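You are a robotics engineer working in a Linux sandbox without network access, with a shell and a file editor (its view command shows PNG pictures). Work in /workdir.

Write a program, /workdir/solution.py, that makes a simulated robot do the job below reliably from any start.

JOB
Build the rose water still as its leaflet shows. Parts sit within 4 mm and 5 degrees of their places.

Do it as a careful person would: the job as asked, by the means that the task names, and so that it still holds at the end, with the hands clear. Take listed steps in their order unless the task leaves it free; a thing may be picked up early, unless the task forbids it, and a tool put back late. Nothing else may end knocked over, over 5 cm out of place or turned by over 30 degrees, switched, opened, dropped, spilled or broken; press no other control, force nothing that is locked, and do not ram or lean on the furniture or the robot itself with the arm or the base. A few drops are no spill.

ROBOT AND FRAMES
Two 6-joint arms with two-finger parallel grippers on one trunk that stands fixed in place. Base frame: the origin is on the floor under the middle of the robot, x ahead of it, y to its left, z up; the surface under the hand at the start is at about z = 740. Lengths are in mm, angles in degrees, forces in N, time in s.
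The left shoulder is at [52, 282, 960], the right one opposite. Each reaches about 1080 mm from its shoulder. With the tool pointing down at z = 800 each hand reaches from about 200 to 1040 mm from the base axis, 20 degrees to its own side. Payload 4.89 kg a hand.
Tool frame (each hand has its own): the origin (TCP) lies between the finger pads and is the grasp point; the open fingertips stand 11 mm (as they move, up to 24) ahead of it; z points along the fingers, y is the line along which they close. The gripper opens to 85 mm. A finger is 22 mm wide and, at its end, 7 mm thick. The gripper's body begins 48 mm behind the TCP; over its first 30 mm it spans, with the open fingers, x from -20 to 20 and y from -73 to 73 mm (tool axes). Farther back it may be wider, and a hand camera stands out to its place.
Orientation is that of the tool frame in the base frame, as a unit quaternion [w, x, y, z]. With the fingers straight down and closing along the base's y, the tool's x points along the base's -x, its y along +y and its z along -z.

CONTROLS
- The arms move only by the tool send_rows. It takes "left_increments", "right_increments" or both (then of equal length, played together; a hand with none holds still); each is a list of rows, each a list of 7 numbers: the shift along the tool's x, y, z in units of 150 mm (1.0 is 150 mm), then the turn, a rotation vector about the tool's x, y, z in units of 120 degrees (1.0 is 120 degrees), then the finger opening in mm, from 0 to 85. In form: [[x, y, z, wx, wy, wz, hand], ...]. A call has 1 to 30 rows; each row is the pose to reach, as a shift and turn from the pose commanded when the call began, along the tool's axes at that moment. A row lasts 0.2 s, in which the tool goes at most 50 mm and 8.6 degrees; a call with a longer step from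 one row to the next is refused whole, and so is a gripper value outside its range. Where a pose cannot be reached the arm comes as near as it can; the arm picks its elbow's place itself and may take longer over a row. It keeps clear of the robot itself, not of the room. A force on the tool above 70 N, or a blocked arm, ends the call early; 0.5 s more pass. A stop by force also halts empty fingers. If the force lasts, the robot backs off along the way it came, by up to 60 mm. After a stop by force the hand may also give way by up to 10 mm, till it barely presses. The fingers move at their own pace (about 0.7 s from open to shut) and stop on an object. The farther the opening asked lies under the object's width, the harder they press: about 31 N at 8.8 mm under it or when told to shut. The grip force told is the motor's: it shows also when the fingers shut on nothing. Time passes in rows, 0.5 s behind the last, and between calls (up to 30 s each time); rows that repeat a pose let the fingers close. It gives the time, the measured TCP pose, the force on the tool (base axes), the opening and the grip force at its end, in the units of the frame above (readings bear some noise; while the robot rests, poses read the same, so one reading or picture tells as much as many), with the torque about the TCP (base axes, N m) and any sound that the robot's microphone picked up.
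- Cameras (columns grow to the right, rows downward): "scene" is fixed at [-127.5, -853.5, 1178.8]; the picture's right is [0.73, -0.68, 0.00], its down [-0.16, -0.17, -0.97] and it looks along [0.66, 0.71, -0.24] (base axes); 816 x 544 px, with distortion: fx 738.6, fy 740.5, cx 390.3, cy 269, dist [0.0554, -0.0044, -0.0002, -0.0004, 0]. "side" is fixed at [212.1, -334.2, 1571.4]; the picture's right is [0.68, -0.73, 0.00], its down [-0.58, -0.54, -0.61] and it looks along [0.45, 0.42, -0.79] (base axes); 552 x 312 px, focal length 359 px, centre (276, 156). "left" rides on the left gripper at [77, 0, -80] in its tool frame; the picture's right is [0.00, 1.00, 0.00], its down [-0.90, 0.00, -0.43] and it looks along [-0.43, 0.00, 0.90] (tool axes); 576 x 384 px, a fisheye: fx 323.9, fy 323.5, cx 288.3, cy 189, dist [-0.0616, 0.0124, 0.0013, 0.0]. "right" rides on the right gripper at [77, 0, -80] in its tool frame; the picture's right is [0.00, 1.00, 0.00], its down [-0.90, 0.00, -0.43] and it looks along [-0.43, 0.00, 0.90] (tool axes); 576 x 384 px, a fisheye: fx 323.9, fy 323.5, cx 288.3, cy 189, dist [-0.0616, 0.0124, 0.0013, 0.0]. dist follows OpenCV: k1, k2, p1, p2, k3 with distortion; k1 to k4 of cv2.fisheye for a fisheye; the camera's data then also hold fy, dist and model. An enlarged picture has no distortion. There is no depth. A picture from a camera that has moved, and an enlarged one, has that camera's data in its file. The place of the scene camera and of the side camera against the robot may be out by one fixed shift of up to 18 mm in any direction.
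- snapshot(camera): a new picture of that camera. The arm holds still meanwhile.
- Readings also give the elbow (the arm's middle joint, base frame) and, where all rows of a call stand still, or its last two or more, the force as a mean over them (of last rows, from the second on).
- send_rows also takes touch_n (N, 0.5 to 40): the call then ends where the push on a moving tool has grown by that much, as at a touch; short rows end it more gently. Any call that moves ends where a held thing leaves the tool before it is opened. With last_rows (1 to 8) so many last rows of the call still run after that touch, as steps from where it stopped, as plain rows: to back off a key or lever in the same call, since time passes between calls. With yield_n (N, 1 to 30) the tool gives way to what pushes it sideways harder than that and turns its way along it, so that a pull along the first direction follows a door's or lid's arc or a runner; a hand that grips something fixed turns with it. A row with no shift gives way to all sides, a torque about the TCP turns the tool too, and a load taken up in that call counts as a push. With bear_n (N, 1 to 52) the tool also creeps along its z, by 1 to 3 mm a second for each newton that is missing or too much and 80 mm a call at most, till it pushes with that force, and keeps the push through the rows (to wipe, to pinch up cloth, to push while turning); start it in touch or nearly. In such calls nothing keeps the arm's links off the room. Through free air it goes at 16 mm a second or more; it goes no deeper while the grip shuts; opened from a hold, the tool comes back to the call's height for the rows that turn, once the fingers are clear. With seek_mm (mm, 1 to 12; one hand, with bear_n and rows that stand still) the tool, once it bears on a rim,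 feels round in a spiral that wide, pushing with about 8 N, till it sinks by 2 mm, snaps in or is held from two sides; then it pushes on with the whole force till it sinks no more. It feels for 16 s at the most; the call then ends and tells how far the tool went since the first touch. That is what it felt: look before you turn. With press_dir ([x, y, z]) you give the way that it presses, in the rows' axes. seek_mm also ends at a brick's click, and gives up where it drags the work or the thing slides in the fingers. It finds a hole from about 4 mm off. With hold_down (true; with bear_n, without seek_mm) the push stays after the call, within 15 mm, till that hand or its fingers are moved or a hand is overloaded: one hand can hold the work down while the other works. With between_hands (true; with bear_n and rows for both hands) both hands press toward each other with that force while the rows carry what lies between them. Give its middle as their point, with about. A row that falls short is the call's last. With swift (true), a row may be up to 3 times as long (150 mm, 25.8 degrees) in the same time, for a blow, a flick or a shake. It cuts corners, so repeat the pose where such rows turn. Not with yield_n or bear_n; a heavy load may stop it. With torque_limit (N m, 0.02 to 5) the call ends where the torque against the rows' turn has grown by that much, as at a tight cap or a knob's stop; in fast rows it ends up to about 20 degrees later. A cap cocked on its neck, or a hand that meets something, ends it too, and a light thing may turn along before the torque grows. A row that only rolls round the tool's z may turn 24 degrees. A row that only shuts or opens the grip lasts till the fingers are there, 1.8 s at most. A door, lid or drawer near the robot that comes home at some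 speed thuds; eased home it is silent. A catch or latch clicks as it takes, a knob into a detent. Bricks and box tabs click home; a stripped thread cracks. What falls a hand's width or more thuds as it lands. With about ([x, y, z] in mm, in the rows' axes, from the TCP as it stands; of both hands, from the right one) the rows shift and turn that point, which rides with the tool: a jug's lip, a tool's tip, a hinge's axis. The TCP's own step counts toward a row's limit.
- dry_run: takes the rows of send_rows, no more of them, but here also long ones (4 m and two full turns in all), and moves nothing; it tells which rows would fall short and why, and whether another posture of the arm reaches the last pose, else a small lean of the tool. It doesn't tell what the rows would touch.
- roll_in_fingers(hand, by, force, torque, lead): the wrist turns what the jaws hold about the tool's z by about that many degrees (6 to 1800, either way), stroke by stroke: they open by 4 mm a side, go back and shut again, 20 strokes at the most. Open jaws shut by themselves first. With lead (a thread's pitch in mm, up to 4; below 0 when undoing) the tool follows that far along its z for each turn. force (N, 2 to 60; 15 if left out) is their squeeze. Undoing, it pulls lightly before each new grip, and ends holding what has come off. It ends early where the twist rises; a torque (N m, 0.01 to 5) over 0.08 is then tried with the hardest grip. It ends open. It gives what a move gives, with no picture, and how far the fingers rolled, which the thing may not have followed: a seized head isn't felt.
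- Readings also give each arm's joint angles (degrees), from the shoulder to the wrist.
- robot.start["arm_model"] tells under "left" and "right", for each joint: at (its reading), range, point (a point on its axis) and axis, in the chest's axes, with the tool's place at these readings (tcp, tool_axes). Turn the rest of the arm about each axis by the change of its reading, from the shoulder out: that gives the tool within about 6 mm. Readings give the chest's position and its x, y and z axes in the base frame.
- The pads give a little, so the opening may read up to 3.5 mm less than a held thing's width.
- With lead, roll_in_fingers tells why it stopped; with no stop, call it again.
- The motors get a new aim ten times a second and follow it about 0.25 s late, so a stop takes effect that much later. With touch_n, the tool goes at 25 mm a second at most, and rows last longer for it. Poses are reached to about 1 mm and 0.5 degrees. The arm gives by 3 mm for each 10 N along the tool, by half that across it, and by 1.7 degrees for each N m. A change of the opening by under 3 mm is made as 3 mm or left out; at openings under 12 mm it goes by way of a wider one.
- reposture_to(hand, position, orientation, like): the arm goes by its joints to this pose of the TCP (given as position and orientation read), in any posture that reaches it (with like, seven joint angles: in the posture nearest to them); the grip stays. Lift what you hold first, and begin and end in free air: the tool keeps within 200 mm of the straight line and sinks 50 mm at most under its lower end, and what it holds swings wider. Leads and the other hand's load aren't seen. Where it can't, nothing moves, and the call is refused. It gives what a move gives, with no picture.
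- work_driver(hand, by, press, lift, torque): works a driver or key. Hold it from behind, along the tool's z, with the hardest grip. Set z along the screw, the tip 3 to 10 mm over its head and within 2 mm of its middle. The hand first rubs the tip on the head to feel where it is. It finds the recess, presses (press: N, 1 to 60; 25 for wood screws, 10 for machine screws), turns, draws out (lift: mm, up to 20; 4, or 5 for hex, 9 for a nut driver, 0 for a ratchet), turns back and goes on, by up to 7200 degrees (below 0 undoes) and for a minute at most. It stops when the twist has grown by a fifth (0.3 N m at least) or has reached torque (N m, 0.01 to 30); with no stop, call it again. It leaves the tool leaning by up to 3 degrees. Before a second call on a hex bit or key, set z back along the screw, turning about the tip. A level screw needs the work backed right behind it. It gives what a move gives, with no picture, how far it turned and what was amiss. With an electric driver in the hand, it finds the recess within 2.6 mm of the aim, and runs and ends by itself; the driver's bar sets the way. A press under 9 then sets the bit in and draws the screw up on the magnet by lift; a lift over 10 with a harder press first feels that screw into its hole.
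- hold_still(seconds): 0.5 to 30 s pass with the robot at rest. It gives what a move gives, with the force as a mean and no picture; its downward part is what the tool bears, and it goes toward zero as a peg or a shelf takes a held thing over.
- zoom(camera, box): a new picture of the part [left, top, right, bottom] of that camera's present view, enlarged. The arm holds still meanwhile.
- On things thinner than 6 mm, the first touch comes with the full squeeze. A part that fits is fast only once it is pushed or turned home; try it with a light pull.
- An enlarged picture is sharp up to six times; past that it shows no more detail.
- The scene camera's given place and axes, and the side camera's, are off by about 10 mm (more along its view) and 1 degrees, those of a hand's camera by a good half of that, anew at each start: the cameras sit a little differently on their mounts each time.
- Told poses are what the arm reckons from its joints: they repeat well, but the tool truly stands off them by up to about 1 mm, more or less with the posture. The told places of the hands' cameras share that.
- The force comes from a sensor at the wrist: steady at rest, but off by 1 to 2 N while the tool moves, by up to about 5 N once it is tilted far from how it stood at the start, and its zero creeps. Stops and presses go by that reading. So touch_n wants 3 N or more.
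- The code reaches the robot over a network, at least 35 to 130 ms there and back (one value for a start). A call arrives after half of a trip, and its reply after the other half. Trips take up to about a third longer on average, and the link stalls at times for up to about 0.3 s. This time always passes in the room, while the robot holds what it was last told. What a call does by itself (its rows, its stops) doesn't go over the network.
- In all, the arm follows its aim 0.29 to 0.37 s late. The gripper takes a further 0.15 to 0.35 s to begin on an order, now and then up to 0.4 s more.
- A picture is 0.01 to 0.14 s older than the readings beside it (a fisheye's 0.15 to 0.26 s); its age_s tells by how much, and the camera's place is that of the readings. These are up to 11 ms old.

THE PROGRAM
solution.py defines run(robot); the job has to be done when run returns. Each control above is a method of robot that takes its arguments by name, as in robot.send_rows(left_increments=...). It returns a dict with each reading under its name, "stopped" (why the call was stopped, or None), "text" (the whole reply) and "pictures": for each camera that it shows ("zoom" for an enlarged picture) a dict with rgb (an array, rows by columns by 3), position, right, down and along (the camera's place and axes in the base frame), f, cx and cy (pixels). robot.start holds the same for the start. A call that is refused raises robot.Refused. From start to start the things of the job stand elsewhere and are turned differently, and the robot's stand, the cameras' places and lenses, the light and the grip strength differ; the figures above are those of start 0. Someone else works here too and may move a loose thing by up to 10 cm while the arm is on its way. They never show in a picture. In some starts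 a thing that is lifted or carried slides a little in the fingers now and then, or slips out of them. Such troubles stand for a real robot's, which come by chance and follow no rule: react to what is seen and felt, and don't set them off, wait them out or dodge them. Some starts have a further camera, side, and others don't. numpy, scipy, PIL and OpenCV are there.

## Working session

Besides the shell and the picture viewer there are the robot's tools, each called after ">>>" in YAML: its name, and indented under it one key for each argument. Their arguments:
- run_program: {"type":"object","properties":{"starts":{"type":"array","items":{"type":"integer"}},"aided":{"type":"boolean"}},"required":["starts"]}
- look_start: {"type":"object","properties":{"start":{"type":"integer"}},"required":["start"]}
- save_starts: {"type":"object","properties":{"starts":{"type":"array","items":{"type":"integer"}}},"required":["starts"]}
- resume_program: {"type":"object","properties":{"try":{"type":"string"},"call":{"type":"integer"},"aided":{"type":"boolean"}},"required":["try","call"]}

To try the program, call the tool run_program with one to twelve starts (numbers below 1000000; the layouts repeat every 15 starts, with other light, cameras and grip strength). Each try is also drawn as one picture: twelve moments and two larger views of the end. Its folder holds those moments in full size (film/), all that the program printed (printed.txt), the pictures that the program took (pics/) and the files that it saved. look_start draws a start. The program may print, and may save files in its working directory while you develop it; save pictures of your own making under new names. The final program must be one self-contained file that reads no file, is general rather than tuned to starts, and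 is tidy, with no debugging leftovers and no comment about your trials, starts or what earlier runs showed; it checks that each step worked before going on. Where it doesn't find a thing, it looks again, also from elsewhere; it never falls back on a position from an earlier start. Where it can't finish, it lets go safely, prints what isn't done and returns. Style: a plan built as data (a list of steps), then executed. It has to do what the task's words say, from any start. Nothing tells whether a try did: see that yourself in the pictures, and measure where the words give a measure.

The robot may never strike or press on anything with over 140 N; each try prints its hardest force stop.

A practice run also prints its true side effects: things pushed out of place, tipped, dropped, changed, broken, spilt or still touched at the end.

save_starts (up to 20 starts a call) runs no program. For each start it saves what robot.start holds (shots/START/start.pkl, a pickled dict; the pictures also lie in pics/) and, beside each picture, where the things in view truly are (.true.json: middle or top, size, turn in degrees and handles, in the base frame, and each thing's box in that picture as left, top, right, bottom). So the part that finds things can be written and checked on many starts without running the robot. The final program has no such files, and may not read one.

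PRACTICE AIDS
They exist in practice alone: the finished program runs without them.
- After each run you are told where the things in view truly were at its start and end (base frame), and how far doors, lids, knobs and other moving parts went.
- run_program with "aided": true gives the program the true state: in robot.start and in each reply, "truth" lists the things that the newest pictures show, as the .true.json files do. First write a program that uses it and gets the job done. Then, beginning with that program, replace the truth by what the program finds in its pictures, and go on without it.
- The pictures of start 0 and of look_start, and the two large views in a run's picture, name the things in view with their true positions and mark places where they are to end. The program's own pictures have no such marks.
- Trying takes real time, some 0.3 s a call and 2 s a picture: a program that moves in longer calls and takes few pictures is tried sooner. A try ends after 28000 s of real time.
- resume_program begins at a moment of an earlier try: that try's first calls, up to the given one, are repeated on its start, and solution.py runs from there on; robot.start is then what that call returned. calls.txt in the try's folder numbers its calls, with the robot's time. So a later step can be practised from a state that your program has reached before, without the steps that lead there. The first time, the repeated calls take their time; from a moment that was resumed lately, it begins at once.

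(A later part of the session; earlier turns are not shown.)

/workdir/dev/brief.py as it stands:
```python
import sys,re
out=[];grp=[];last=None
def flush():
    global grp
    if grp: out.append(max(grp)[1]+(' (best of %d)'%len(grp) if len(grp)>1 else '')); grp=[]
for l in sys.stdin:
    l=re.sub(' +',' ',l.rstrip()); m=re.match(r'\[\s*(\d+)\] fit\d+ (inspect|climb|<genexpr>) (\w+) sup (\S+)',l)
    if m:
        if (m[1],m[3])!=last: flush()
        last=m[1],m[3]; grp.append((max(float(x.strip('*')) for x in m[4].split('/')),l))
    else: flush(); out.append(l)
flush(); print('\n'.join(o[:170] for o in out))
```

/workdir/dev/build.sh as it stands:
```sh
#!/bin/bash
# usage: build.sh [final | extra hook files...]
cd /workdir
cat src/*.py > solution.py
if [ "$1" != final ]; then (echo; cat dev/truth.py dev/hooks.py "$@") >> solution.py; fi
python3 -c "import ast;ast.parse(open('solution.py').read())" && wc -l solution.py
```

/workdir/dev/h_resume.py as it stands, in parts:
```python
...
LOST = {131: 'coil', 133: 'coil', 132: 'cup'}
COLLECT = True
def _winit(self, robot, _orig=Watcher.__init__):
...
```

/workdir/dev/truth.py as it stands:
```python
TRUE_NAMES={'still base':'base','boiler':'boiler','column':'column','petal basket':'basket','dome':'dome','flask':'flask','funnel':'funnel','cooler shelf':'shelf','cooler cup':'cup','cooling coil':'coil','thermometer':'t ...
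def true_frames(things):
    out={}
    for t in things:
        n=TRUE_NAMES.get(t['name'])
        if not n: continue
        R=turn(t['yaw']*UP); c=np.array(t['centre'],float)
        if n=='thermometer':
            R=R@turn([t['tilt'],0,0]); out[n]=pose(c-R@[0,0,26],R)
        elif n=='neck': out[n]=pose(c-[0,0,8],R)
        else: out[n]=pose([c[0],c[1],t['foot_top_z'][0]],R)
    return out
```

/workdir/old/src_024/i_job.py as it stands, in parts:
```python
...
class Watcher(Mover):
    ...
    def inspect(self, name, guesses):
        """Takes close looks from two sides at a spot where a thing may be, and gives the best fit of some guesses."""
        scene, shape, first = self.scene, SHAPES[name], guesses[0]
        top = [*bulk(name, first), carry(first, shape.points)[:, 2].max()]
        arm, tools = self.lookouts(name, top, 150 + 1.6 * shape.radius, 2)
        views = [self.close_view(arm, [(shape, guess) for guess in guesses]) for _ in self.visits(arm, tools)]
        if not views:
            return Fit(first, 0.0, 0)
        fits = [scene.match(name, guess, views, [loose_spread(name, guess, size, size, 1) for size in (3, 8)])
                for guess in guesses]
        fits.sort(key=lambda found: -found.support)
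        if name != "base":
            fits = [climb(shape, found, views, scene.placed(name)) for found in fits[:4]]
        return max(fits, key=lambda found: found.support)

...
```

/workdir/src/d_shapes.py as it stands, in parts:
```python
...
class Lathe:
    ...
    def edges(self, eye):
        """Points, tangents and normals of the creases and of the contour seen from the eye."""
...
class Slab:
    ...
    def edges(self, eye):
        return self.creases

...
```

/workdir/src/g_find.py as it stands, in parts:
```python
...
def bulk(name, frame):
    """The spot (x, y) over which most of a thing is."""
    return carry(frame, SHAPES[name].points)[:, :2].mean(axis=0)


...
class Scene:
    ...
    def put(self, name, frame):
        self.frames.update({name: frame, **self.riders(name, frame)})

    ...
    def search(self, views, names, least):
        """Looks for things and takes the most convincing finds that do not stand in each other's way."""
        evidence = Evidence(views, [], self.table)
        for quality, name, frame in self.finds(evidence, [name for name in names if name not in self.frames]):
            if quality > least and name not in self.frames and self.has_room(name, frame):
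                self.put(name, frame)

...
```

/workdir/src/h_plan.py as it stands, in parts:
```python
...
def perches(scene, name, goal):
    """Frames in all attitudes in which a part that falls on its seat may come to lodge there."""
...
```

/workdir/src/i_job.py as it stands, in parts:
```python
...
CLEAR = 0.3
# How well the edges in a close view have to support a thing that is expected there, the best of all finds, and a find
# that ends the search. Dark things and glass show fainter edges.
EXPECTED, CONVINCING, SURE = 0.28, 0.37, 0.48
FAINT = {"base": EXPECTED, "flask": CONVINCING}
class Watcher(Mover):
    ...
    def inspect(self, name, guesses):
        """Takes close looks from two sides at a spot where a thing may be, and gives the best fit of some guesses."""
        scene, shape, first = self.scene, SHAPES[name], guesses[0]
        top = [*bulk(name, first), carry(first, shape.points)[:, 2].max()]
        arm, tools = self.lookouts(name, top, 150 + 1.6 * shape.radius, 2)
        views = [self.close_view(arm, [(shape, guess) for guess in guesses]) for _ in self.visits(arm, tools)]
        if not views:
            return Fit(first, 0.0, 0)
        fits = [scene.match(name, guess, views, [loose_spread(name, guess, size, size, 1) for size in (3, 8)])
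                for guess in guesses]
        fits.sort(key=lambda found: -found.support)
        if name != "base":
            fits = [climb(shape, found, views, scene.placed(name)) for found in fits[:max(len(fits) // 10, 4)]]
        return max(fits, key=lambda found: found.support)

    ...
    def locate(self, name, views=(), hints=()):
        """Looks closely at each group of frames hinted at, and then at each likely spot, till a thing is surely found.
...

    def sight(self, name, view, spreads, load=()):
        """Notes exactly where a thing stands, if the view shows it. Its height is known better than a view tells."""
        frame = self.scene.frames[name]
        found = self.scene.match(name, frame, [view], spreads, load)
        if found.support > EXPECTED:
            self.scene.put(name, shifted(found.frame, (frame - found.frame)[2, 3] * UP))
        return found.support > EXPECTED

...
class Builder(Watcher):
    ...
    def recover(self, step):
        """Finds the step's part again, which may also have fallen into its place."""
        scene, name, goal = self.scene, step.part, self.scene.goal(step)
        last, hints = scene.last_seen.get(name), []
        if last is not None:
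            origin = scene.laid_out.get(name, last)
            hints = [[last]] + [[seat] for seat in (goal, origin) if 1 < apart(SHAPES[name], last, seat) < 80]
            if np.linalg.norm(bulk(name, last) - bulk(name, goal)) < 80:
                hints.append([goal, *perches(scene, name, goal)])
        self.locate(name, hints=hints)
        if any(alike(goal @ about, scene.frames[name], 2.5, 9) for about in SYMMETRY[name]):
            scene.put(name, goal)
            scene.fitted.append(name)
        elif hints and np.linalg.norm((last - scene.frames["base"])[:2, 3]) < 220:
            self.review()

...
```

```bash
cd /workdir && grep -h "PERCH\|end real" runs/029_*/log.txt | sed 's/ err.*//' | sort -k4,4 | cut -c1-110
```

```text
[1093] end real 1361 cpu 381 mem 321
[1210] end real 1399 cpu 401 mem 309
[1230] end real 1451 cpu 389 mem 311
[ 454]    PERCH027 basket sup 0.53 n77 from goal [-0.3  0.6 -7.8] tilt 175
[ 487]    PERCH028 basket sup 0.48 n92 from goal [ 1.2 -3.7  1.6] tilt 162
[ 588]    PERCH087 basket sup 0.56 n83 from goal [-1.5 -0.2 -8.2] tilt 177
[ 123]    PERCH002 boiler sup 0.31 n241 from goal [-10.6   1.4  -4.1] tilt 178
[ 124]    PERCH001 boiler sup 0.22 n262 from goal [-15.5  -0.5 -15.1] tilt 141
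[ 140]    PERCH007 boiler sup 0.23 n563 from goal [-2.7 19.3  5.1] tilt 79
[ 807]    PERCH054 coil sup 0.20 n204 from goal [-6.1 17.6  2.7] tilt 2
[ 925]    PERCH105 coil sup 0.19 n225 from goal [ 7.4 -7.4 36.6] tilt 96
[ 942]    PERCH114 coil sup 0.20 n191 from goal [-4.7  2.6 56.4] tilt 141
[ 293]    PERCH013 column sup 0.22 n405 from goal [ 0.5 -0.1  1. ] tilt 2
[ 309]    PERCH014 column sup 0.30 n379 from goal [1.7 6.3 4.5] tilt 70
[ 412]    PERCH073 column sup 0.25 n395 from goal [ 0.2 -2.9 -1.8] tilt 7
[ 708]    PERCH047 cup sup 0.35 n382 from goal [ 5.2  3.9 14.6] tilt 54
[ 842]    PERCH098 cup sup 0.29 n296 from goal [-0.6  4.9  6.2] tilt 97
[ 861]    PERCH107 cup sup 0.35 n368 from goal [-6.9  8.7  1.2] tilt 73
[ 530]    PERCH034 dome sup 0.23 n333 from goal [-10.5  -7.8  27. ] tilt 55
[ 673]    PERCH085 dome sup 0.29 n236 from goal [-10.9  -0.3   9.8] tilt 123
[ 675]    PERCH094 dome sup 0.30 n236 from goal [  3.6 -11.   11.2] tilt 156
[ 212]    PERCH007 flask sup 0.30 n440 from goal [ -0.5  -1.4 -13.9] tilt 172
[ 227]    PERCH008 flask sup 0.39 n287 from goal [ -1.3  -0.2 -21.4] tilt 162
[ 316]    PERCH067 flask sup 0.30 n345 from goal [ -1.4   0.3 -17.2] tilt 170
[ 379]    PERCH020 funnel sup 0.36 n192 from goal [-0.9 -0.7 -7.1] tilt 179
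[ 406]    PERCH021 funnel sup 0.38 n171 from goal [-6.   0.1  0.6] tilt 171
[ 503]    PERCH080 funnel sup 0.42 n192 from goal [-2.1  1.  -4.8] tilt 174
[ 930]    PERCH061 neck sup 0.17 n460 from goal [-2.6  0.4  5.4] tilt 47
[ 623]    PERCH041 shelf sup 0.36 n318 from goal [3.1 9.5 6.8] tilt 59
[ 756]    PERCH092 shelf sup 0.21 n317 from goal [ -1.9 -22.2  -5.2] tilt 14
[ 775]    PERCH101 shelf sup 0.45 n307 from goal [ 3.5 -8.2 34.7] tilt 109
[1014]    PERCH069 thermometer sup 0.22 n305 from goal [-3.2  5.8 16.1] tilt 41
[1040]    PERCH121 neck sup 0.20 n422 from goal [ 5.4  2.  18.7] tilt 141
[1046]    PERCH112 neck sup 0.14 n437 from goal [-0.3  0.5  0.4] tilt 0
[1122]    PERCH129 thermometer sup 0.26 n274 from goal [  4.7 -11.4  31.7] tilt 22
[1150]    PERCH120 thermometer sup 0.26 n181 from goal [-19.6  -2.   -5.9] tilt 95
```

```bash
cd /workdir && cp old/src_024/i_job.py src/i_job.py && python3 - <<'EOF'
p='src/i_job.py'; s=open(p).read()
s=s.replace("for found in fits[:4]]","for found in fits[:max(len(fits) // 10, 4)]]")
s=s.replace('''# How well the edges in a close view have to support a thing that is expected there, the best of all finds, and a find
# that ends the search. Dark things and glass show fainter edges.
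EXPECTED, CONVINCING, SURE = 0.28, 0.37, 0.48''','''# How well the edges in a close view have to support a thing that is expected there, the best of all finds, a find that
# ends the search, and a find amid the still's own edges. Dark things and glass show fainter edges.
EXPECTED, CONVINCING, SURE, CERTAIN = 0.28, 0.37, 0.48, 0.51''')
s=s.replace('''    def sight(self, name, view, spreads, load=()):''','''    def lodged(self, name, goal):
        """Looks whether a part has lodged on its seat in any attitude, and if so notes how."""
        found = self.inspect(name, [goal, *perches(self.scene, name, goal)])
        if found.support > CERTAIN and found.count > 130:
            self.scene.put(name, found.frame)
        return name in self.scene.frames

    def sight(self, name, view, spreads, load=()):''')
s=s.replace('''        self.locate(name, hints=hints)
''','''        over_seat = hints and np.linalg.norm(bulk(name, hints[0]) - bulk(name, goal)) < 90
        if not (over_seat and self.lodged(name, goal)):
            self.locate(name, hints=hints)
''')
open(p,'w').write(s)
EOF
sed -i 's/^COLLECT = True/COLLECT = False/' dev/h_resume.py; dev/build.sh dev/h_resume.py; diff -r src old/src_024
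```

```text
2203 solution.py
diff -r src/h_plan.py old/src_024/h_plan.py
183,193d182
< def perches(scene, name, goal):
<     """Frames in all attitudes in which a part that falls on its seat may come to lodge there."""
<     middle, heights, space = SHAPES[name].middle, np.arange(60.0, -4, -3), Space(scene)
<     attitudes = Rotation.from_quat(np.random.normal(size=(3000, 4))).as_matrix()
<     axes = attitudes[..., 2] if SYMMETRY[name] is ROUND else attitudes.reshape(-1, 9)
<     frames = pose(carry(goal, [middle])[0], attitudes[scattered(axes, 160)]) @ pose(-middle)
<     falls = shifted(frames[:, None], heights[:, None] * UP)
<     free = np.logical_and.accumulate(space.load_room(name, falls) > 1, axis=1)[:, :-1].sum(axis=1)
<     return falls[np.arange(len(falls)), free]
< 
< 
diff -r src/i_job.py old/src_024/i_job.py
81,83c81,83
< # How well the edges in a close view have to support a thing that is expected there, the best of all finds, a find that
< # ends the search, and a find amid the still's own edges. Dark things and glass show fainter edges.
< EXPECTED, CONVINCING, SURE, CERTAIN = 0.28, 0.37, 0.48, 0.51
---
> # How well the edges in a close view have to support a thing that is expected there, the best of all finds, and a find
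> # that ends the search. Dark things and glass show fainter edges.
> EXPECTED, CONVINCING, SURE = 0.28, 0.37, 0.48
176c176
<             fits = [climb(shape, found, views, scene.placed(name)) for found in fits[:max(len(fits) // 10, 4)]]
---
>             fits = [climb(shape, found, views, scene.placed(name)) for found in fits[:4]]
223,229d222
<     def lodged(self, name, goal):
<         """Looks whether a part has lodged on its seat in any attitude, and if so notes how."""
<         found = self.inspect(name, [goal, *perches(self.scene, name, goal)])
<         if found.support > CERTAIN and found.count > 130:
<             self.scene.put(name, found.frame)
<         return name in self.scene.frames
< 
503,505c496
<         over_seat = hints and np.linalg.norm(bulk(name, hints[0]) - bulk(name, goal)) < 90
<         if not (over_seat and self.lodged(name, goal)):
<             self.locate(name, hints=hints)
---
>         self.locate(name, hints=hints)
```

>>> resume_program:
  try: "024_start131"
  call: 227
  aided: true

```text
start 131: the program ran to its end; ended at 926 s after 178 calls; force stops 0; side effects: none; picture: runs/030_start131/film.png
truly, at the start (base frame, mm): still base middle [849.0, 92.0, 798.0], turned -89.0 degrees; boiler middle [695.0, 73.0, 772.0], turned 75.0 degrees; column middle [734.0, 328.0, 764.0], turned -70.0 degrees; petal basket middle [652.0, 272.0, 765.0], turned 83.0 degrees; dome middle [810.0, 448.0, 769.0], turned 172.0 degrees; flask middle [756.0, -123.0, 767.0], turned -108.0 degrees; funnel middle [689.0, -198.0, 755.0], turned -178.0 degrees; cooler shelf middle [791.0, -258.0, 756.0], turned -95.0 degrees; cooler cup middle [638.0, -45.0, 768.0], turned -68.0 degrees; cooling coil middle [917.0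, -92.0, 804.0], turned -88.0 degrees; thermometer middle [946.0, -232.0, 750.0], turned -106.0 degrees; swan neck middle [907.0, 355.0, 798.0], turned -95.0 degrees; neck block middle [906.0, 340.0, 765.0], turned -95.0 degrees; shelf rest middle [791.0, -258.0, 746.0], turned -95.0 degrees; drive gear middle [815.0, 645.0, 774.0], turned -90.0 degrees; coil block middle [918.0, -120.0, 761.0], turned -88.0 degrees
truly, at the end (base frame, mm): still base middle [849.0, 92.0, 798.0], turned -89.0 degrees; boiler middle [849.0, 153.0, 800.0], turned 75.0 degrees; column middle [850.0, 153.0, 849.0], turned -85.0 degrees; dome middle [850.0, 153.0, 894.0], turned 142.0 degrees; flask middle [851.0, 23.0, 781.0], turned -94.0 degrees; funnel middle [851.0, 23.0, 812.0], turned -178.0 degrees; cooler shelf middle [850.0, 24.0, 844.0], turned -89.0 degrees; cooler cup middle [849.0, 24.0, 869.0], turned -65.0 degrees; cooling coil middle [849.0, 24.0, 873.0], turned 56.0 degrees; thermometer middle [850.0, 153.0, 950.0], turned 135.0 degrees; swan neck middle [850.0, 88.0, 931.0], turned -90.0 degrees; tray middle [720.0, -685.0, 754.0], turned -90.0 degrees
The still is built.
```

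>>> resume_program:
  try: "024_start133"
  call: 258
  aided: true

```text
start 133: the program ran to its end; ended at 968 s after 154 calls; force stops 0; side effects: none; picture: runs/031_start133/film.png
truly, at the start (base frame, mm): still base middle [755.0, 93.0, 798.0], turned -90.0 degrees; boiler middle [588.0, 490.0, 772.0], turned -84.0 degrees; column middle [531.0, 188.0, 764.0], turned -13.0 degrees; petal basket middle [635.0, 324.0, 765.0], turned -64.0 degrees; dome middle [867.0, 217.0, 769.0], turned 179.0 degrees; flask middle [637.0, -59.0, 767.0], turned 75.0 degrees; funnel middle [563.0, -102.0, 755.0], turned -172.0 degrees; cooler shelf middle [590.0, -251.0, 756.0], turned -97.0 degrees; cooler cup middle [740.0, -327.0, 768.0], turned -147.0 degrees; cooling coil middle [830.0, -145.0, 804.0], turned -101.0 degrees; thermometer middle [564.0, -35.0, 750.0], turned -136.0 degrees; swan neck middle [791.0, 394.0, 798.0], turned -61.0 degrees; shelf rest middle [590.0, -251.0, 746.0], turned -97.0 degrees; neck block middle [798.0, 381.0, 765.0], turned -61.0 degrees; coil block middle [825.0, -173.0, 761.0], turned -101.0 degrees
truly, at the end (base frame, mm): still base middle [755.0, 93.0, 798.0], turned -90.0 degrees; boiler middle [756.0, 155.0, 800.0], turned -114.0 degrees; column middle [756.0, 155.0, 849.0], turned -12.0 degrees; dome middle [756.0, 156.0, 894.0], turned 163.0 degrees; flask middle [756.0, 26.0, 781.0], turned 75.0 degrees; funnel middle [757.0, 25.0, 812.0], turned -157.0 degrees; cooler shelf middle [756.0, 25.0, 844.0], turned -90.0 degrees; cooler cup middle [756.0, 26.0, 869.0], turned -117.0 degrees; cooling coil middle [756.0, 25.0, 873.0], turned -135.0 degrees; thermometer middle [755.0,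 156.0, 950.0], turned 137.0 degrees; swan neck middle [756.0, 90.0, 931.0], turned -90.0 degrees; tray middle [620.0, -685.0, 754.0], turned -90.0 degrees; end cap middle [640.0, 715.0, 747.0], turned -90.0 degrees; bush middle [640.0, 770.0, 744.0], turned -90.0 degrees; drive gear middle [715.0, 645.0, 774.0], turned -90.0 degrees; small gear middle [715.0, 725.0, 749.0], turned -90.0 degrees
The still is built.
```

>>> resume_program:
  try: "024_start132"
  call: 261
  aided: true

```text
start 132: the program ran to its end; ended at 1003 s after 186 calls; force stops 0; side effects: none; picture: runs/032_start132/film.png
truly, at the start (base frame, mm): still base middle [849.0, 89.0, 798.0], turned -83.0 degrees; boiler middle [783.0, 372.0, 772.0], turned 14.0 degrees; column middle [678.0, 177.0, 764.0], turned -70.0 degrees; petal basket middle [544.0, 221.0, 765.0], turned 105.0 degrees; dome middle [686.0, 519.0, 769.0], turned 18.0 degrees; flask middle [572.0, -88.0, 767.0], turned -53.0 degrees; funnel middle [657.0, -32.0, 755.0], turned -57.0 degrees; cooler shelf middle [654.0, -225.0, 756.0], turned -93.0 degrees; cooler cup middle [962.0, -268.0, 768.0], turned -35.0 degrees; cooling coil middle [851.0, -114.0, 804.0], turned -81.0 degrees; thermometer middle [808.0, -280.0, 750.0], turned 118.0 degrees; swan neck middle [932.0, 401.0, 798.0], turned -92.0 degrees; shelf rest middle [654.0, -225.0, 746.0], turned -93.0 degrees; neck block middle [931.0, 386.0, 765.0], turned -92.0 degrees; coil block middle [855.0, -142.0, 761.0], turned -81.0 degrees; drive gear middle [765.0, 645.0, 774.0], turned -90.0 degrees
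truly, at the end (base frame, mm): still base middle [849.0, 89.0, 798.0], turned -83.0 degrees; boiler middle [842.0, 151.0, 800.0], turned 61.0 degrees; column middle [842.0, 151.0, 849.0], turned -69.0 degrees; dome middle [843.0, 151.0, 894.0], turned -12.0 degrees; flask middle [858.0, 22.0, 781.0], turned -36.0 degrees; funnel middle [858.0, 21.0, 812.0], turned -42.0 degrees; cooler shelf middle [857.0, 22.0, 844.0], turned -83.0 degrees; cooler cup middle [857.0, 21.0, 869.0], turned 3.0 degrees; cooling coil middle [857.0, 21.0, 873.0], turned -80.0 degrees; thermometer middle [842.0, 151.0, 950.0], turned 131.0 degrees; swan neck middle [850.0, 87.0, 931.0], turned -84.0 degrees; tray middle [670.0, -685.0, 754.0], turned -90.0 degrees; end cap middle [690.0, 715.0, 747.0], turned -90.0 degrees; bush middle [690.0, 770.0, 744.0], turned -90.0 degrees
The still is built.
```

```bash
cd /workdir && rm -rf old/src_032 && cp -r src old/src_032; for r in 030_start131 031_start133 032_start132; do echo == $r; python3 dev/brief.py < runs/$r/log.txt | grep -v keys | cut -c1-150 | head -14; done; cat > dev/h_cfg.py <<'EOF'
MISS_STARTS = []
DROP_SHARE = {None: 0.22, "cup": 0.15, "coil": 0.15, "thermometer": 0.1, "neck": 0.2}
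DROP_SPAN = 0.8, 1.0
DROP_TILT = 0.7
SHOVES = {}
EOF
dev/build.sh dev/h_cfg.py dev/h_drop.py
```

```text
== 030_start131
[ 653] PERCH001 coil sup 0.68 n203 from goal [ 0.3 -0.3 17.1] tilt 29 err [0.6 1.2 0. ]
[ 690] fit003 climb dome sup 0.72*/0.72 n312 d[ 0. -0.1 0. ] a0.3 err [ 0.6 0.5 -0.2] tilt 0 (best of 2)
[ 702] fit005 climb cup sup 0.76*/0.77 n294 d[0. 0. 0.] a0.1 err [ 0.7 0.9 -0.2] tilt 0 (best of 2)
[ 702] PICK coil left cost 0.4 tilt 14 call 66 real 162
[ 711] fit006 sight_part coil sup 0.80*/0.80 n108 d[-0.4 0.4 0.4] a0.8 err [0.2 1.6 0.5] tilt 29
[ 720] fit007 sight_part coil sup 0.74*/0.73 n101 d[-0. -0.1 0.2] a0.4 err [0.2 1.5 0.3] tilt 29
[ 725] held width 23.0 force [0. 0.2 0. ]
[ 734] fit008 sight_load coil sup 0.71/0.79*/0.79/0.75 n91 d[ 0.5 -0.2 1.2] a1.3 err [0.1 0.3 0.5] tilt 1
[ 734] fit009 sight_seats base sup 0.53*/0.53 n500 d[-0.4 0.2 0.4] a0.2 err [0.1 0.7 0.4] tilt 0
[ 734] fit010 sight_seats cup sup 0.82* n167 d[-0.2 -0. 1. ] a0.0 err [0.5 0.6 0.3] tilt 0
[ 742] lower: 16.7 above, force [ 1. -0.2 1.2] call 82
[ 751] press 16.7:5(0) 16.6:11(1) 16.5:17(2) 16.5:1(3)
[ 795] press 19.4:5(0) 19.3:12(1) 19.2:18(1) 16.0:19(0) 13.4:21(0) 12.2:26(0) 6.7:23(0) 4.4:27(1) 4.3:33(3) 4.2:40(1) 4.2:46(2) 4.2:52(2)
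[ 803] PUSHED coil 16.5 -> 0.6
== 031_start133
[ 743] PERCH001 coil sup 0.57 n196 from goal [ 1.4 2.8 32.2] tilt 82 err [-0.3 0.2 -0.2]
[ 776] fit002 inspect dome sup 0.66*/0.66 n293 d[1.1 0.5 0.1] a0.0 err [-0.2 -0.2 -0.3] tilt 0 (best of 2)
[ 788] fit005 climb cup sup 0.75*/0.76 n194 d[0.1 0. 0.1] a0.2 err [-0. 0.3 -0.2] tilt 0 (best of 2)
[ 788] PICK coil right cost 2.9 tilt 38 call 72 real 163
[ 806] fit006 sight_part coil sup 0.81*/0.82 n107 d[-0.3 -0.2 0.5] a0.2 err [-0.6 0. 0.3] tilt 82
[ 814] fit007 sight_part coil sup 0.88*/0.88 n79 d[-0.4 -0.1 0.2] a0.3 err [-1. -0.1 -0. ] tilt 82
[ 819] held width 22.8 force [ 0. -1.9 -2.4]
[ 830] fit008 sight_load coil sup 0.88*/0.90/0.88/0.87 n82 d[0.1 0.2 0.2] a0.3 err [0.5 1. 0.2] tilt 0
[ 830] fit009 sight_seats base sup 0.48*/0.49 n677 d[-0.2 0.8 -0.8] a0.2 err [ 0.4 1.2 -0.2] tilt 0
[ 830] fit010 sight_seats cup sup 0.83* n171 d[0.4 0.2 0.3] a0.0 err [-0.3 0.4 0.3] tilt 0
[ 838] lower: 15.1 above, force [ 0.4 -2.3 -1.4] call 91
[ 852] press 15.1:2(2) 14.3:9(2) 9.7:8(3) 5.8:9(3) 3.6:12(4) 0.7:14(2) 0.6:-0(1)
[ 859] fit011 sight_fitted coil sup 0.78/0.87* n107 d[ 0.5 -1.4 1.5] a0.4 err [ 0.2 -1.1 1.1] tilt 0
[ 859] PICK neck left cost 0.2 tilt 0 call 108 real 288
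== 032_start132
[ 678] finds001 thermometer 14 views 0.31@808,-278/70 0.21@770,707/71 0.21@753,703/70 0.20@760,734/70 0.18@772,709/71 truth [808.0, -280.0, 750.0] 71
[ 717] PERCH002 cup sup 0.75 n284 from goal [8.3 5.4 6.1] tilt 71 err [ 0.7 -0.3 0.1]
[ 756] fit004 climb dome sup 0.57*/0.57 n302 d[ 0.1 -0. 0.1] a0.4 err [ 0.2 -0.5 0.2] tilt 0 (best of 2)
[ 756] PICK cup left cost 1.8 tilt 23 call 62 real 158
[ 765] fit005 sight_part cup sup 0.86*/0.86 n174 d[-0.1 -0.1 0.3] a0.0 err [ 0.5 -0.4 0.4] tilt 71
[ 774] fit006 sight_part cup sup 0.87*/0.87 n154 d[-0.1 -0.1 -0. ] a0.1 err [ 0.4 -0.5 0.1] tilt 71
[ 778] held width 56.8 force [-0.7 -0.2 -1.5]
[ 784] fit007 sight_load cup sup 0.86*/0.86/0.86/0.86 n147 d[-0.5 0.1 -0.7] a0.4 err [ 0.4 -0.1 -0.4] tilt 0
[ 784] fit008 sight_seats base sup 0.54*/0.54 n387 d[ 0. 0.2 -0.3] a0.2 err [ 0.7 -0.2 0.4] tilt 0
[ 784] fit009 sight_seats shelf sup 0.67* n76 d[-0.3 0.2 -0.1] a0.0 err [-0.1 -0.4 -0.4] tilt 0
[ 791] lower: 0.1 above, force [-2.3 0.5 1.5] call 77
[ 798] fit010 sight_fitted cup sup 0.81*/0.82 n174 d[ 0.1 -0. 0.1] a0.2 err [-0. -0.4 0.1] tilt 0
[ 798] PICK coil right cost 0.3 tilt 15 call 81 real 200
[ 817] fit011 sight_part coil sup 0.75*/0.75 n107 d[-0.1 0.1 0.4] a0.0 err [-0.3 0. 0.1] tilt 0
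2202 solution.py
```

>>> run_program:
  starts: [143,144,145,146,147,148,149,150]
  aided: true

```text
start 143: the program ran to its end; ended at 1610 s after 664 calls; force stops 0; side effects: none; picture: runs/033_start143/film.png
truly, at the start (base frame, mm): still base middle [721.0, 66.0, 798.0], turned 165.0 degrees; boiler middle [708.0, 351.0, 772.0], turned -89.0 degrees; column middle [502.0, 137.0, 764.0], turned -97.0 degrees; petal basket middle [693.0, 489.0, 765.0], turned -149.0 degrees; dome middle [545.0, 443.0, 769.0], turned -164.0 degrees; flask middle [555.0, -108.0, 767.0], turned 44.0 degrees; funnel middle [869.0, -138.0, 755.0], turned -57.0 degrees; cooler shelf middle [613.0, -240.0, 756.0], turned -93.0 degrees; cooler cup middle [935.0, -280.0, 768.0], turned 166.0 degrees; cooling coil middle [755.0, -83.0, 804.0], turned -103.0 degrees; thermometer middle [737.0, -309.0, 750.0], turned 61.0 degrees; swan neck middle [890.0, 302.0, 798.0], turned -97.0 degrees; shelf rest middle [613.0, -240.0, 746.0], turned -93.0 degrees; coil block middle [748.0, -111.0, 761.0], turned -103.0 degrees
truly, at the end (base frame, mm): still base middle [721.0, 66.0, 798.0], turned 165.0 degrees; boiler middle [781.0, 50.0, 800.0], turned -104.0 degrees; column middle [781.0, 51.0, 849.0], turned -97.0 degrees; petal basket middle [781.0, 51.0, 861.0], turned -155.0 degrees; dome middle [782.0, 51.0, 894.0], turned 166.0 degrees; flask middle [656.0, 83.0, 781.0], turned 4.0 degrees; funnel middle [655.0, 83.0, 812.0], turned -27.0 degrees; cooler shelf middle [656.0, 84.0, 844.0], turned -15.0 degrees; cooler cup middle [655.0, 85.0, 869.0], turned -164.0 degrees; cooling coil middle [656.0, 85.0, 873.0], turned -88.0 degrees; thermometer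 middle [782.0, 50.0, 950.0], turned 121.0 degrees; swan neck middle [719.0, 67.0, 931.0], turned 165.0 degrees; tray middle [620.0, -685.0, 754.0], turned -90.0 degrees; end cap middle [640.0, 715.0, 747.0], turned -90.0 degrees; bush middle [640.0, 770.0, 744.0], turned -90.0 degrees; drive gear middle [715.0, 645.0, 774.0], turned -90.0 degrees
Setback: the flask slipped out of the fingers.
Setback: the basket slipped out of the fingers.
Setback: zero-size array to reduction operation minimum which has no identity.
Trace on.py", line 2194, in _follow
    if arm.linkage.follows(way) and Space(_S['scene']).room(arm, way).min() > 8:
       ~~~~~~~~~~~~~~~~~~~^^^^^
  File "solution.py", line 146, in follows
    return room[1:].min() > min(room[0], 0) and np.abs(np.diff(angles, axis=0)).max() < 25
           ~~~~~~~~~~~~^^
    return umr_minimum(a, axis, None, out, keepdims, initial, where)
ValueError: zero-size array to reduction operation minimum which has no identity

The still is built.

start 144: the program ran to its end; ended at 769 s after 338 calls; force stops 0; side effects: none; picture: runs/033_start144/film.png
truly, at the start (base frame, mm): still base middle [704.0, 199.0, 798.0], turned -179.0 degrees; boiler middle [661.0, 378.0, 772.0], turned 3.0 degrees; column middle [1017.0, 389.0, 764.0], turned 115.0 degrees; petal basket middle [626.0, 547.0, 765.0], turned -100.0 degrees; dome middle [759.0, 341.0, 769.0], turned -99.0 degrees; flask middle [844.0, 40.0, 767.0], turned -162.0 degrees; funnel middle [739.0, 49.0, 755.0], turned 165.0 degrees; cooler shelf middle [794.0, -242.0, 756.0], turned -98.0 degrees; cooler cup middle [617.0, -14.0, 768.0], turned -4.0 degrees; cooling coil middle [809.0, -57.0, 804.0], turned -82.0 degrees; thermometer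 middle [572.0, -161.0, 750.0], turned -125.0 degrees; swan neck middle [865.0, 420.0, 798.0], turned -90.0 degrees; coil block middle [813.0, -85.0, 761.0], turned -82.0 degrees; shelf rest middle [794.0, -242.0, 746.0], turned -98.0 degrees; neck block middle [865.0, 405.0, 765.0], turned -90.0 degrees
truly, at the end (base frame, mm): still base middle [704.0, 199.0, 798.0], turned -179.0 degrees; boiler middle [766.0, 200.0, 800.0], turned -13.0 degrees; column middle [766.0, 200.0, 849.0], turned 115.0 degrees; petal basket middle [766.0, 200.0, 861.0], turned -145.0 degrees; dome middle [766.0, 200.0, 894.0], turned -99.0 degrees; flask middle [636.0, 197.0, 781.0], turned 47.0 degrees; funnel middle [636.0, 198.0, 812.0], turned 136.0 degrees; cooler shelf middle [636.0, 198.0, 844.0], turned 1.0 degrees; cooler cup middle [636.0, 198.0, 869.0], turned 12.0 degrees; cooling coil middle [637.0, 198.0, 873.0], turned -67.0 degrees; thermometer middle [767.0, 200.0, 950.0], turned 119.0 degrees; swan neck middle [702.0, 199.0, 931.0], turned -179.0 degrees; tray middle [620.0, -635.0, 754.0], turned -90.0 degrees; end cap middle [640.0, 765.0, 747.0], turned -90.0 degrees; drive gear middle [715.0, 695.0, 774.0], turned -90.0 degrees; bush middle [640.0, 820.0, 744.0], turned -90.0 degrees
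Setback: the flask slipped out of the fingers.
The still is built.

start 145: the program ran to its end; ended at 1298 s after 592 calls; force stops 0; side effects: none; picture: runs/033_start145/film.png
truly, at the start (base frame, mm): still base middle [770.0, -31.0, 798.0], turned -177.0 degrees; boiler middle [787.0, 135.0, 772.0], turned 90.0 degrees; column middle [605.0, 256.0, 764.0], turned 31.0 degrees; petal basket middle [716.0, 244.0, 765.0], turned -80.0 degrees; dome middle [783.0, 393.0, 769.0], turned 74.0 degrees; flask middle [1000.0, 141.0, 767.0], turned 57.0 degrees; funnel middle [960.0, -407.0, 755.0], turned 144.0 degrees; cooler shelf middle [661.0, -288.0, 756.0], turned -117.0 degrees; cooler cup middle [771.0, -169.0, 768.0], turned 165.0 degrees; cooling coil middle [1037.0, -199.0, 804.0], turned -107.0 degrees; thermometer middle [915.0, -303.0, 750.0], turned -15.0 degrees; swan neck middle [935.0, 321.0, 798.0], turned -82.0 degrees; shelf rest middle [661.0, -288.0, 746.0], turned -117.0 degrees
truly, at the end (base frame, mm): still base middle [770.0, -32.0, 798.0], turned -177.0 degrees; boiler middle [832.0, -28.0, 800.0], turned 91.0 degrees; column middle [832.0, -28.0, 849.0], turned 16.0 degrees; petal basket middle [831.0, -27.0, 861.0], turned -95.0 degrees; dome middle [832.0, -28.0, 894.0], turned 56.0 degrees; flask middle [703.0, -36.0, 781.0], turned -153.0 degrees; funnel middle [703.0, -36.0, 812.0], turned -6.0 degrees; cooler shelf middle [702.0, -36.0, 844.0], turned 4.0 degrees; cooler cup middle [702.0, -36.0, 869.0], turned 166.0 degrees; cooling coil middle [702.0, -37.0, 873.0], turned 14.0 degrees; thermometer middle [832.0, -28.0, 950.0], turned 104.0 degrees; swan neck middle [767.0, -32.0, 931.0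], turned -176.0 degrees
Setback: the funnel slipped out of the fingers.
Setback: the funnel slipped out of the fingers.
Setback: the dome slipped out of the fingers.
Setback: the shelf slipped out of the fingers.
The still is built.

start 146: the program ran to its end; ended at 2633 s after 1070 calls; force stops 0; side effects: none; picture: runs/033_start146/film.png
truly, at the start (base frame, mm): still base middle [849.0, 92.0, 798.0], turned -89.0 degrees; boiler middle [695.0, 73.0, 772.0], turned 75.0 degrees; column middle [734.0, 328.0, 764.0], turned -70.0 degrees; petal basket middle [652.0, 272.0, 765.0], turned 83.0 degrees; dome middle [810.0, 448.0, 769.0], turned 172.0 degrees; flask middle [756.0, -123.0, 767.0], turned -108.0 degrees; funnel middle [689.0, -198.0, 755.0], turned -178.0 degrees; cooler shelf middle [791.0, -258.0, 756.0], turned -95.0 degrees; cooler cup middle [638.0, -45.0, 768.0], turned -68.0 degrees; cooling coil middle [917.0, -92.0, 804.0], turned -88.0 degrees; thermometer middle [946.0, -232.0, 750.0], turned -106.0 degrees; swan neck middle [907.0, 355.0, 798.0], turned -95.0 degrees; shelf rest middle [791.0, -258.0, 746.0], turned -95.0 degrees; coil block middle [918.0, -120.0, 761.0], turned -88.0 degrees; neck block middle [906.0, 340.0, 765.0], turned -95.0 degrees
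truly, at the end (base frame, mm): still base middle [849.0, 92.0, 798.0], turned -89.0 degrees; boiler middle [849.0, 153.0, 800.0], turned 75.0 degrees; column middle [849.0, 154.0, 849.0], turned -85.0 degrees; petal basket middle [870.0, 166.0, 898.0], turned 69.0 degrees; dome middle [810.0, 448.0, 769.0], turned 172.0 degrees; flask middle [851.0, 24.0, 781.0], turned -98.0 degrees; funnel middle [851.0, 24.0, 812.0], turned -126.0 degrees; cooler shelf middle [791.0, -258.0, 756.0], turned -95.0 degrees; cooler cup middle [638.0, -45.0, 768.0], turned -68.0 degrees; cooling coil middle [917.0, -92.0, 804.0], turned -88.0 degrees; thermometer middle [946.0, -232.0, 750.0], turned -106.0 degrees; swan neck middle [907.0, 355.0, 798.0], turned -95.0 degrees; tray middle [720.0, -685.0, 754.0], turned -90.0 degrees
Setback: the boiler slipped out of the fingers.
Setback: the flask is not where it was seen.
Setback: the flask slipped out of the fingers.
Setback: the funnel slipped out of the fingers.
Setback: the basket slipped out of the fingers.
Setback: the basket is nowhere to be seen.
Setback: the basket is not where it was seen.
Setback: the basket is not where it was seen.
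Setback: the basket cannot be reached.
Setback: the basket cannot be reached.
Setback: the basket cannot be reached.
Setback: the basket cannot be reached.
Setback: the basket cannot be reached.
Setback: the basket cannot be reached.
Setback: the basket cannot be reached.
Setback: the basket cannot be reached.
Cannot go on: the basket could not be fitted.
Not fitted: basket, dome, shelf, cup, coil, neck, thermometer.

start 147: the program ran to its end; ended at 3899 s after 1638 calls; force stops 0; side effects: none; picture: runs/033_start147/film.png
truly, at the start (base frame, mm): still base middle [849.0, 89.0, 798.0], turned -83.0 degrees; boiler middle [783.0, 372.0, 772.0], turned 14.0 degrees; column middle [678.0, 177.0, 764.0], turned -70.0 degrees; petal basket middle [544.0, 221.0, 765.0], turned 105.0 degrees; dome middle [686.0, 519.0, 769.0], turned 18.0 degrees; flask middle [572.0, -88.0, 767.0], turned -53.0 degrees; funnel middle [657.0, -32.0, 755.0], turned -57.0 degrees; cooler shelf middle [654.0, -225.0, 756.0], turned -93.0 degrees; cooler cup middle [962.0, -268.0, 768.0], turned -35.0 degrees; cooling coil middle [851.0, -114.0, 804.0], turned -81.0 degrees; thermometer middle [808.0, -280.0, 750.0], turned 118.0 degrees; swan neck middle [932.0, 401.0, 798.0], turned -92.0 degrees; shelf rest middle [654.0, -225.0, 746.0], turned -93.0 degrees; coil block middle [855.0, -142.0, 761.0], turned -81.0 degrees; neck block middle [931.0, 386.0, 765.0], turned -92.0 degrees; drive gear middle [765.0, 645.0, 774.0], turned -90.0 degrees
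truly, at the end (base frame, mm): still base middle [849.0, 89.0, 798.0], turned -83.0 degrees; boiler middle [842.0, 150.0, 800.0], turned -1.0 degrees; column middle [841.0, 150.0, 849.0], turned -163.0 degrees; petal basket middle [841.0, 150.0, 861.0], turned 104.0 degrees; dome middle [842.0, 150.0, 894.0], turned -11.0 degrees; flask middle [859.0, 22.0, 781.0], turned -36.0 degrees; funnel middle [859.0, 22.0, 812.0], turned -42.0 degrees; cooler shelf middle [858.0, 22.0, 845.0], turned -83.0 degrees; cooler cup middle [883.0, 45.0, 875.0], turned 19.0 degrees; cooling coil middle [880.0, 44.0, 891.0], turned -44.0 degrees; thermometer middle [808.0, -280.0, 750.0], turned 118.0 degrees; swan neck middle [932.0, 403.0, 798.0], turned -92.0 degrees; tray middle [670.0, -685.0, 754.0], turned -90.0 degrees; end cap middle [690.0, 715.0, 747.0], turned -90.0 degrees; bush middle [690.0, 770.0, 744.0], turned -90.0 degrees
Setback: the column slipped out of the fingers.
Setback: the hand met something by the column.
Setback: the coil slipped out of the fingers.
Setback: the still was not where it had been seen.
Setback: the still was not where it had been seen.
Setback: the still was not where it had been seen.
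Setback: the coil is not in its place.
Setback: the cup is not in its place.
Setback: the cup cannot be reached.
Setback: the cup cannot be reached.
Setback: the cup cannot be reached.
Setback: the cup cannot be reached.
Setback: the cup cannot be reached.
Setback: the cup cannot be reached.
Setback: the cup cannot be reached.
Setback: the cup cannot be reached.
Setback: the cup cannot be reached.
Setback: the cup cannot be reached.
Setback: the cup is nowhere to be seen.
Cannot go on: the cup could not be fitted.
Not fitted: cup, coil, neck, thermometer.

start 148: the program ran to its end; ended at 1350 s after 568 calls; force stops 0; side effects: none; picture: runs/033_start148/film.png
truly, at the start (base frame, mm): still base middle [755.0, 93.0, 798.0], turned -90.0 degrees; boiler middle [588.0, 490.0, 772.0], turned -84.0 degrees; column middle [531.0, 188.0, 764.0], turned -13.0 degrees; petal basket middle [635.0, 324.0, 765.0], turned -64.0 degrees; dome middle [867.0, 217.0, 769.0], turned 179.0 degrees; flask middle [637.0, -59.0, 767.0], turned 75.0 degrees; funnel middle [563.0, -102.0, 755.0], turned -172.0 degrees; cooler shelf middle [590.0, -251.0, 756.0], turned -97.0 degrees; cooler cup middle [740.0, -327.0, 768.0], turned -147.0 degrees; cooling coil middle [830.0, -145.0, 804.0], turned -101.0 degrees; thermometer middle [564.0, -35.0, 750.0], turned -136.0 degrees; swan neck middle [791.0, 394.0, 798.0], turned -61.0 degrees; neck block middle [798.0, 381.0, 765.0], turned -61.0 degrees; shelf rest middle [590.0, -251.0, 746.0], turned -97.0 degrees; coil block middle [825.0, -173.0, 761.0], turned -101.0 degrees; drive gear middle [715.0, 645.0, 774.0], turned -90.0 degrees
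truly, at the end (base frame, mm): still base middle [755.0, 93.0, 798.0], turned -90.0 degrees; boiler middle [756.0, 155.0, 800.0], turned -114.0 degrees; column middle [755.0, 155.0, 849.0], turned -10.0 degrees; petal basket middle [756.0, 155.0, 861.0], turned -79.0 degrees; dome middle [755.0, 155.0, 894.0], turned 164.0 degrees; flask middle [756.0, 25.0, 781.0], turned 71.0 degrees; funnel middle [755.0, 25.0, 812.0], turned -157.0 degrees; cooler shelf middle [722.0, -70.0, 744.0], turned 94.0 degrees; cooler cup middle [740.0, -327.0, 768.0], turned -147.0 degrees; cooling coil middle [830.0, -145.0, 804.0], turned -101.0 degrees; thermometer middle [564.0, -35.0, 750.0], turned -136.0 degrees; swan neck middle [791.0, 394.0, 798.0], turned -61.0 degrees; tray middle [620.0, -685.0, 754.0], turned -90.0 degrees; end cap middle [640.0, 715.0, 747.0], turned -90.0 degrees; bush middle [640.0, 770.0, 744.0], turned -90.0 degrees; drive gear middle [715.0, 645.0, 774.0], turned -90.0 degrees
Setback: the shelf slipped out of the fingers.
Setback: the hand met something by the shelf.
Setback: the hand met something by the shelf.
Setback: the hand met something by the shelf.
Setback: the hand met something by the shelf.
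Setback: the hand met something by the shelf.
Setback: the hand met something by the shelf.
Setback: the hand met something by the shelf.
Setback: the hand met something by the shelf.
Setback: the hand met something by the shelf.
Setback: the hand met something by the shelf.
Setback: the hand met something by the shelf.
Cannot go on: the shelf could not be fitted.
Not fitted: shelf, cup, coil, neck, thermometer.

start 149: the program ran to its end; ended at 2035 s after 780 calls; force stops 0; side effects: none; picture: runs/033_start149/film.png
truly, at the start (base frame, mm): still base middle [878.0, -5.0, 798.0], turned 68.0 degrees; boiler middle [743.0, 215.0, 772.0], turned -112.0 degrees; column middle [614.0, 257.0, 764.0], turned 35.0 degrees; petal basket middle [860.0, 321.0, 765.0], turned 75.0 degrees; dome middle [710.0, 107.0, 769.0], turned 89.0 degrees; flask middle [617.0, -25.0, 767.0], turned 88.0 degrees; funnel middle [796.0, -198.0, 755.0], turned 64.0 degrees; cooler shelf middle [792.0, -341.0, 756.0], turned -86.0 degrees; cooler cup middle [1009.0, -326.0, 768.0], turned 102.0 degrees; cooling coil middle [899.0, -193.0, 804.0], turned -82.0 degrees; thermometer middle [644.0, -177.0, 750.0], turned 26.0 degrees; swan neck middle [979.0, 305.0, 798.0], turned -86.0 degrees; shelf rest middle [792.0, -341.0, 746.0], turned -86.0 degrees
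truly, at the end (base frame, mm): still base middle [878.0, -5.0, 798.0], turned 68.0 degrees; boiler middle [855.0, -62.0, 800.0], turned -143.0 degrees; column middle [855.0, -62.0, 849.0], turned 4.0 degrees; petal basket middle [855.0, -62.0, 861.0], turned 178.0 degrees; dome middle [855.0, -62.0, 894.0], turned 74.0 degrees; flask middle [903.0, 59.0, 781.0], turned 95.0 degrees; funnel middle [902.0, 58.0, 812.0], turned 70.0 degrees; cooler shelf middle [910.0, 10.0, 761.0], turned 82.0 degrees; cooler cup middle [1009.0, -326.0, 768.0], turned 102.0 degrees; cooling coil middle [899.0, -193.0, 804.0], turned -82.0 degrees; thermometer middle [644.0, -177.0, 750.0], turned 26.0 degrees; swan neck middle [979.0, 305.0, 798.0], turned -86.0 degrees
Setback: the basket slipped out of the fingers.
Setback: the basket is not where it was seen.
Setback: the basket is not where it was seen.
Setback: the basket is not where it was seen.
Setback: the shelf slipped out of the fingers.
Setback: the shelf cannot be reached.
Setback: the shelf cannot be reached.
Setback: the shelf cannot be reached.
Setback: the shelf cannot be reached.
Setback: the shelf cannot be reached.
Setback: the shelf cannot be reached.
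Setback: the shelf cannot be reached.
Setback: the shelf cannot be reached.
Setback: the shelf cannot be reached.
Setback: the shelf cannot be reached.
Setback: the shelf cannot be reached.
Cannot go on: the shelf could not be fitted.
Not fitted: shelf, cup, coil, neck, thermometer.

start 150: the program ran to its end; ended at 961 s after 419 calls; force stops 0; side effects: none; picture: runs/033_start150/film.png
truly, at the start (base frame, mm): still base middle [747.0, 101.0, 798.0], turned -78.0 degrees; boiler middle [559.0, 336.0, 772.0], turned -79.0 degrees; column middle [688.0, 404.0, 764.0], turned -94.0 degrees; petal basket middle [564.0, 151.0, 765.0], turned 56.0 degrees; dome middle [677.0, 301.0, 769.0], turned -76.0 degrees; flask middle [903.0, 134.0, 767.0], turned -128.0 degrees; funnel middle [629.0, -248.0, 755.0], turned 135.0 degrees; cooler shelf middle [629.0, -132.0, 756.0], turned -107.0 degrees; cooler cup middle [542.0, -21.0, 768.0], turned -58.0 degrees; cooling coil middle [889.0, -134.0, 804.0], turned -94.0 degrees; thermometer middle [822.0, -114.0, 750.0], turned -5.0 degrees; swan neck middle [862.0, 370.0, 798.0], turned -105.0 degrees; neck block middle [858.0, 356.0, 765.0], turned -105.0 degrees; shelf rest middle [629.0, -132.0, 746.0], turned -107.0 degrees
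truly, at the end (base frame, mm): still base middle [747.0, 101.0, 798.0], turned -78.0 degrees; boiler middle [734.0, 162.0, 800.0], turned -94.0 degrees; column middle [735.0, 162.0, 849.0], turned -125.0 degrees; petal basket middle [735.0, 162.0, 861.0], turned 59.0 degrees; dome middle [735.0, 162.0, 894.0], turned -90.0 degrees; flask middle [761.0, 33.0, 781.0], turned -126.0 degrees; funnel middle [761.0, 33.0, 812.0], turned 164.0 degrees; cooler shelf middle [761.0, 34.0, 844.0], turned -78.0 degrees; cooler cup middle [761.0, 33.0, 869.0], turned -45.0 degrees; cooling coil middle [762.0, 33.0, 873.0], turned -80.0 degrees; thermometer middle [736.0, 161.0, 950.0], turned 123.0 degrees; swan neck middle [749.0, 98.0, 931.0], turned -78.0 degrees; tray middle [620.0, -685.0, 754.0], turned -90.0 degrees; end cap middle [640.0, 715.0, 747.0], turned -90.0 degrees; bush middle [640.0, 770.0, 744.0], turned -90.0 degrees; drive gear middle [715.0, 645.0, 774.0], turned -90.0 degrees
Setback: the cup did not meet its seat as it should.
Setback: the neck slipped out of the fingers.
Setback: the hand met something by the neck.
The still is built.
```

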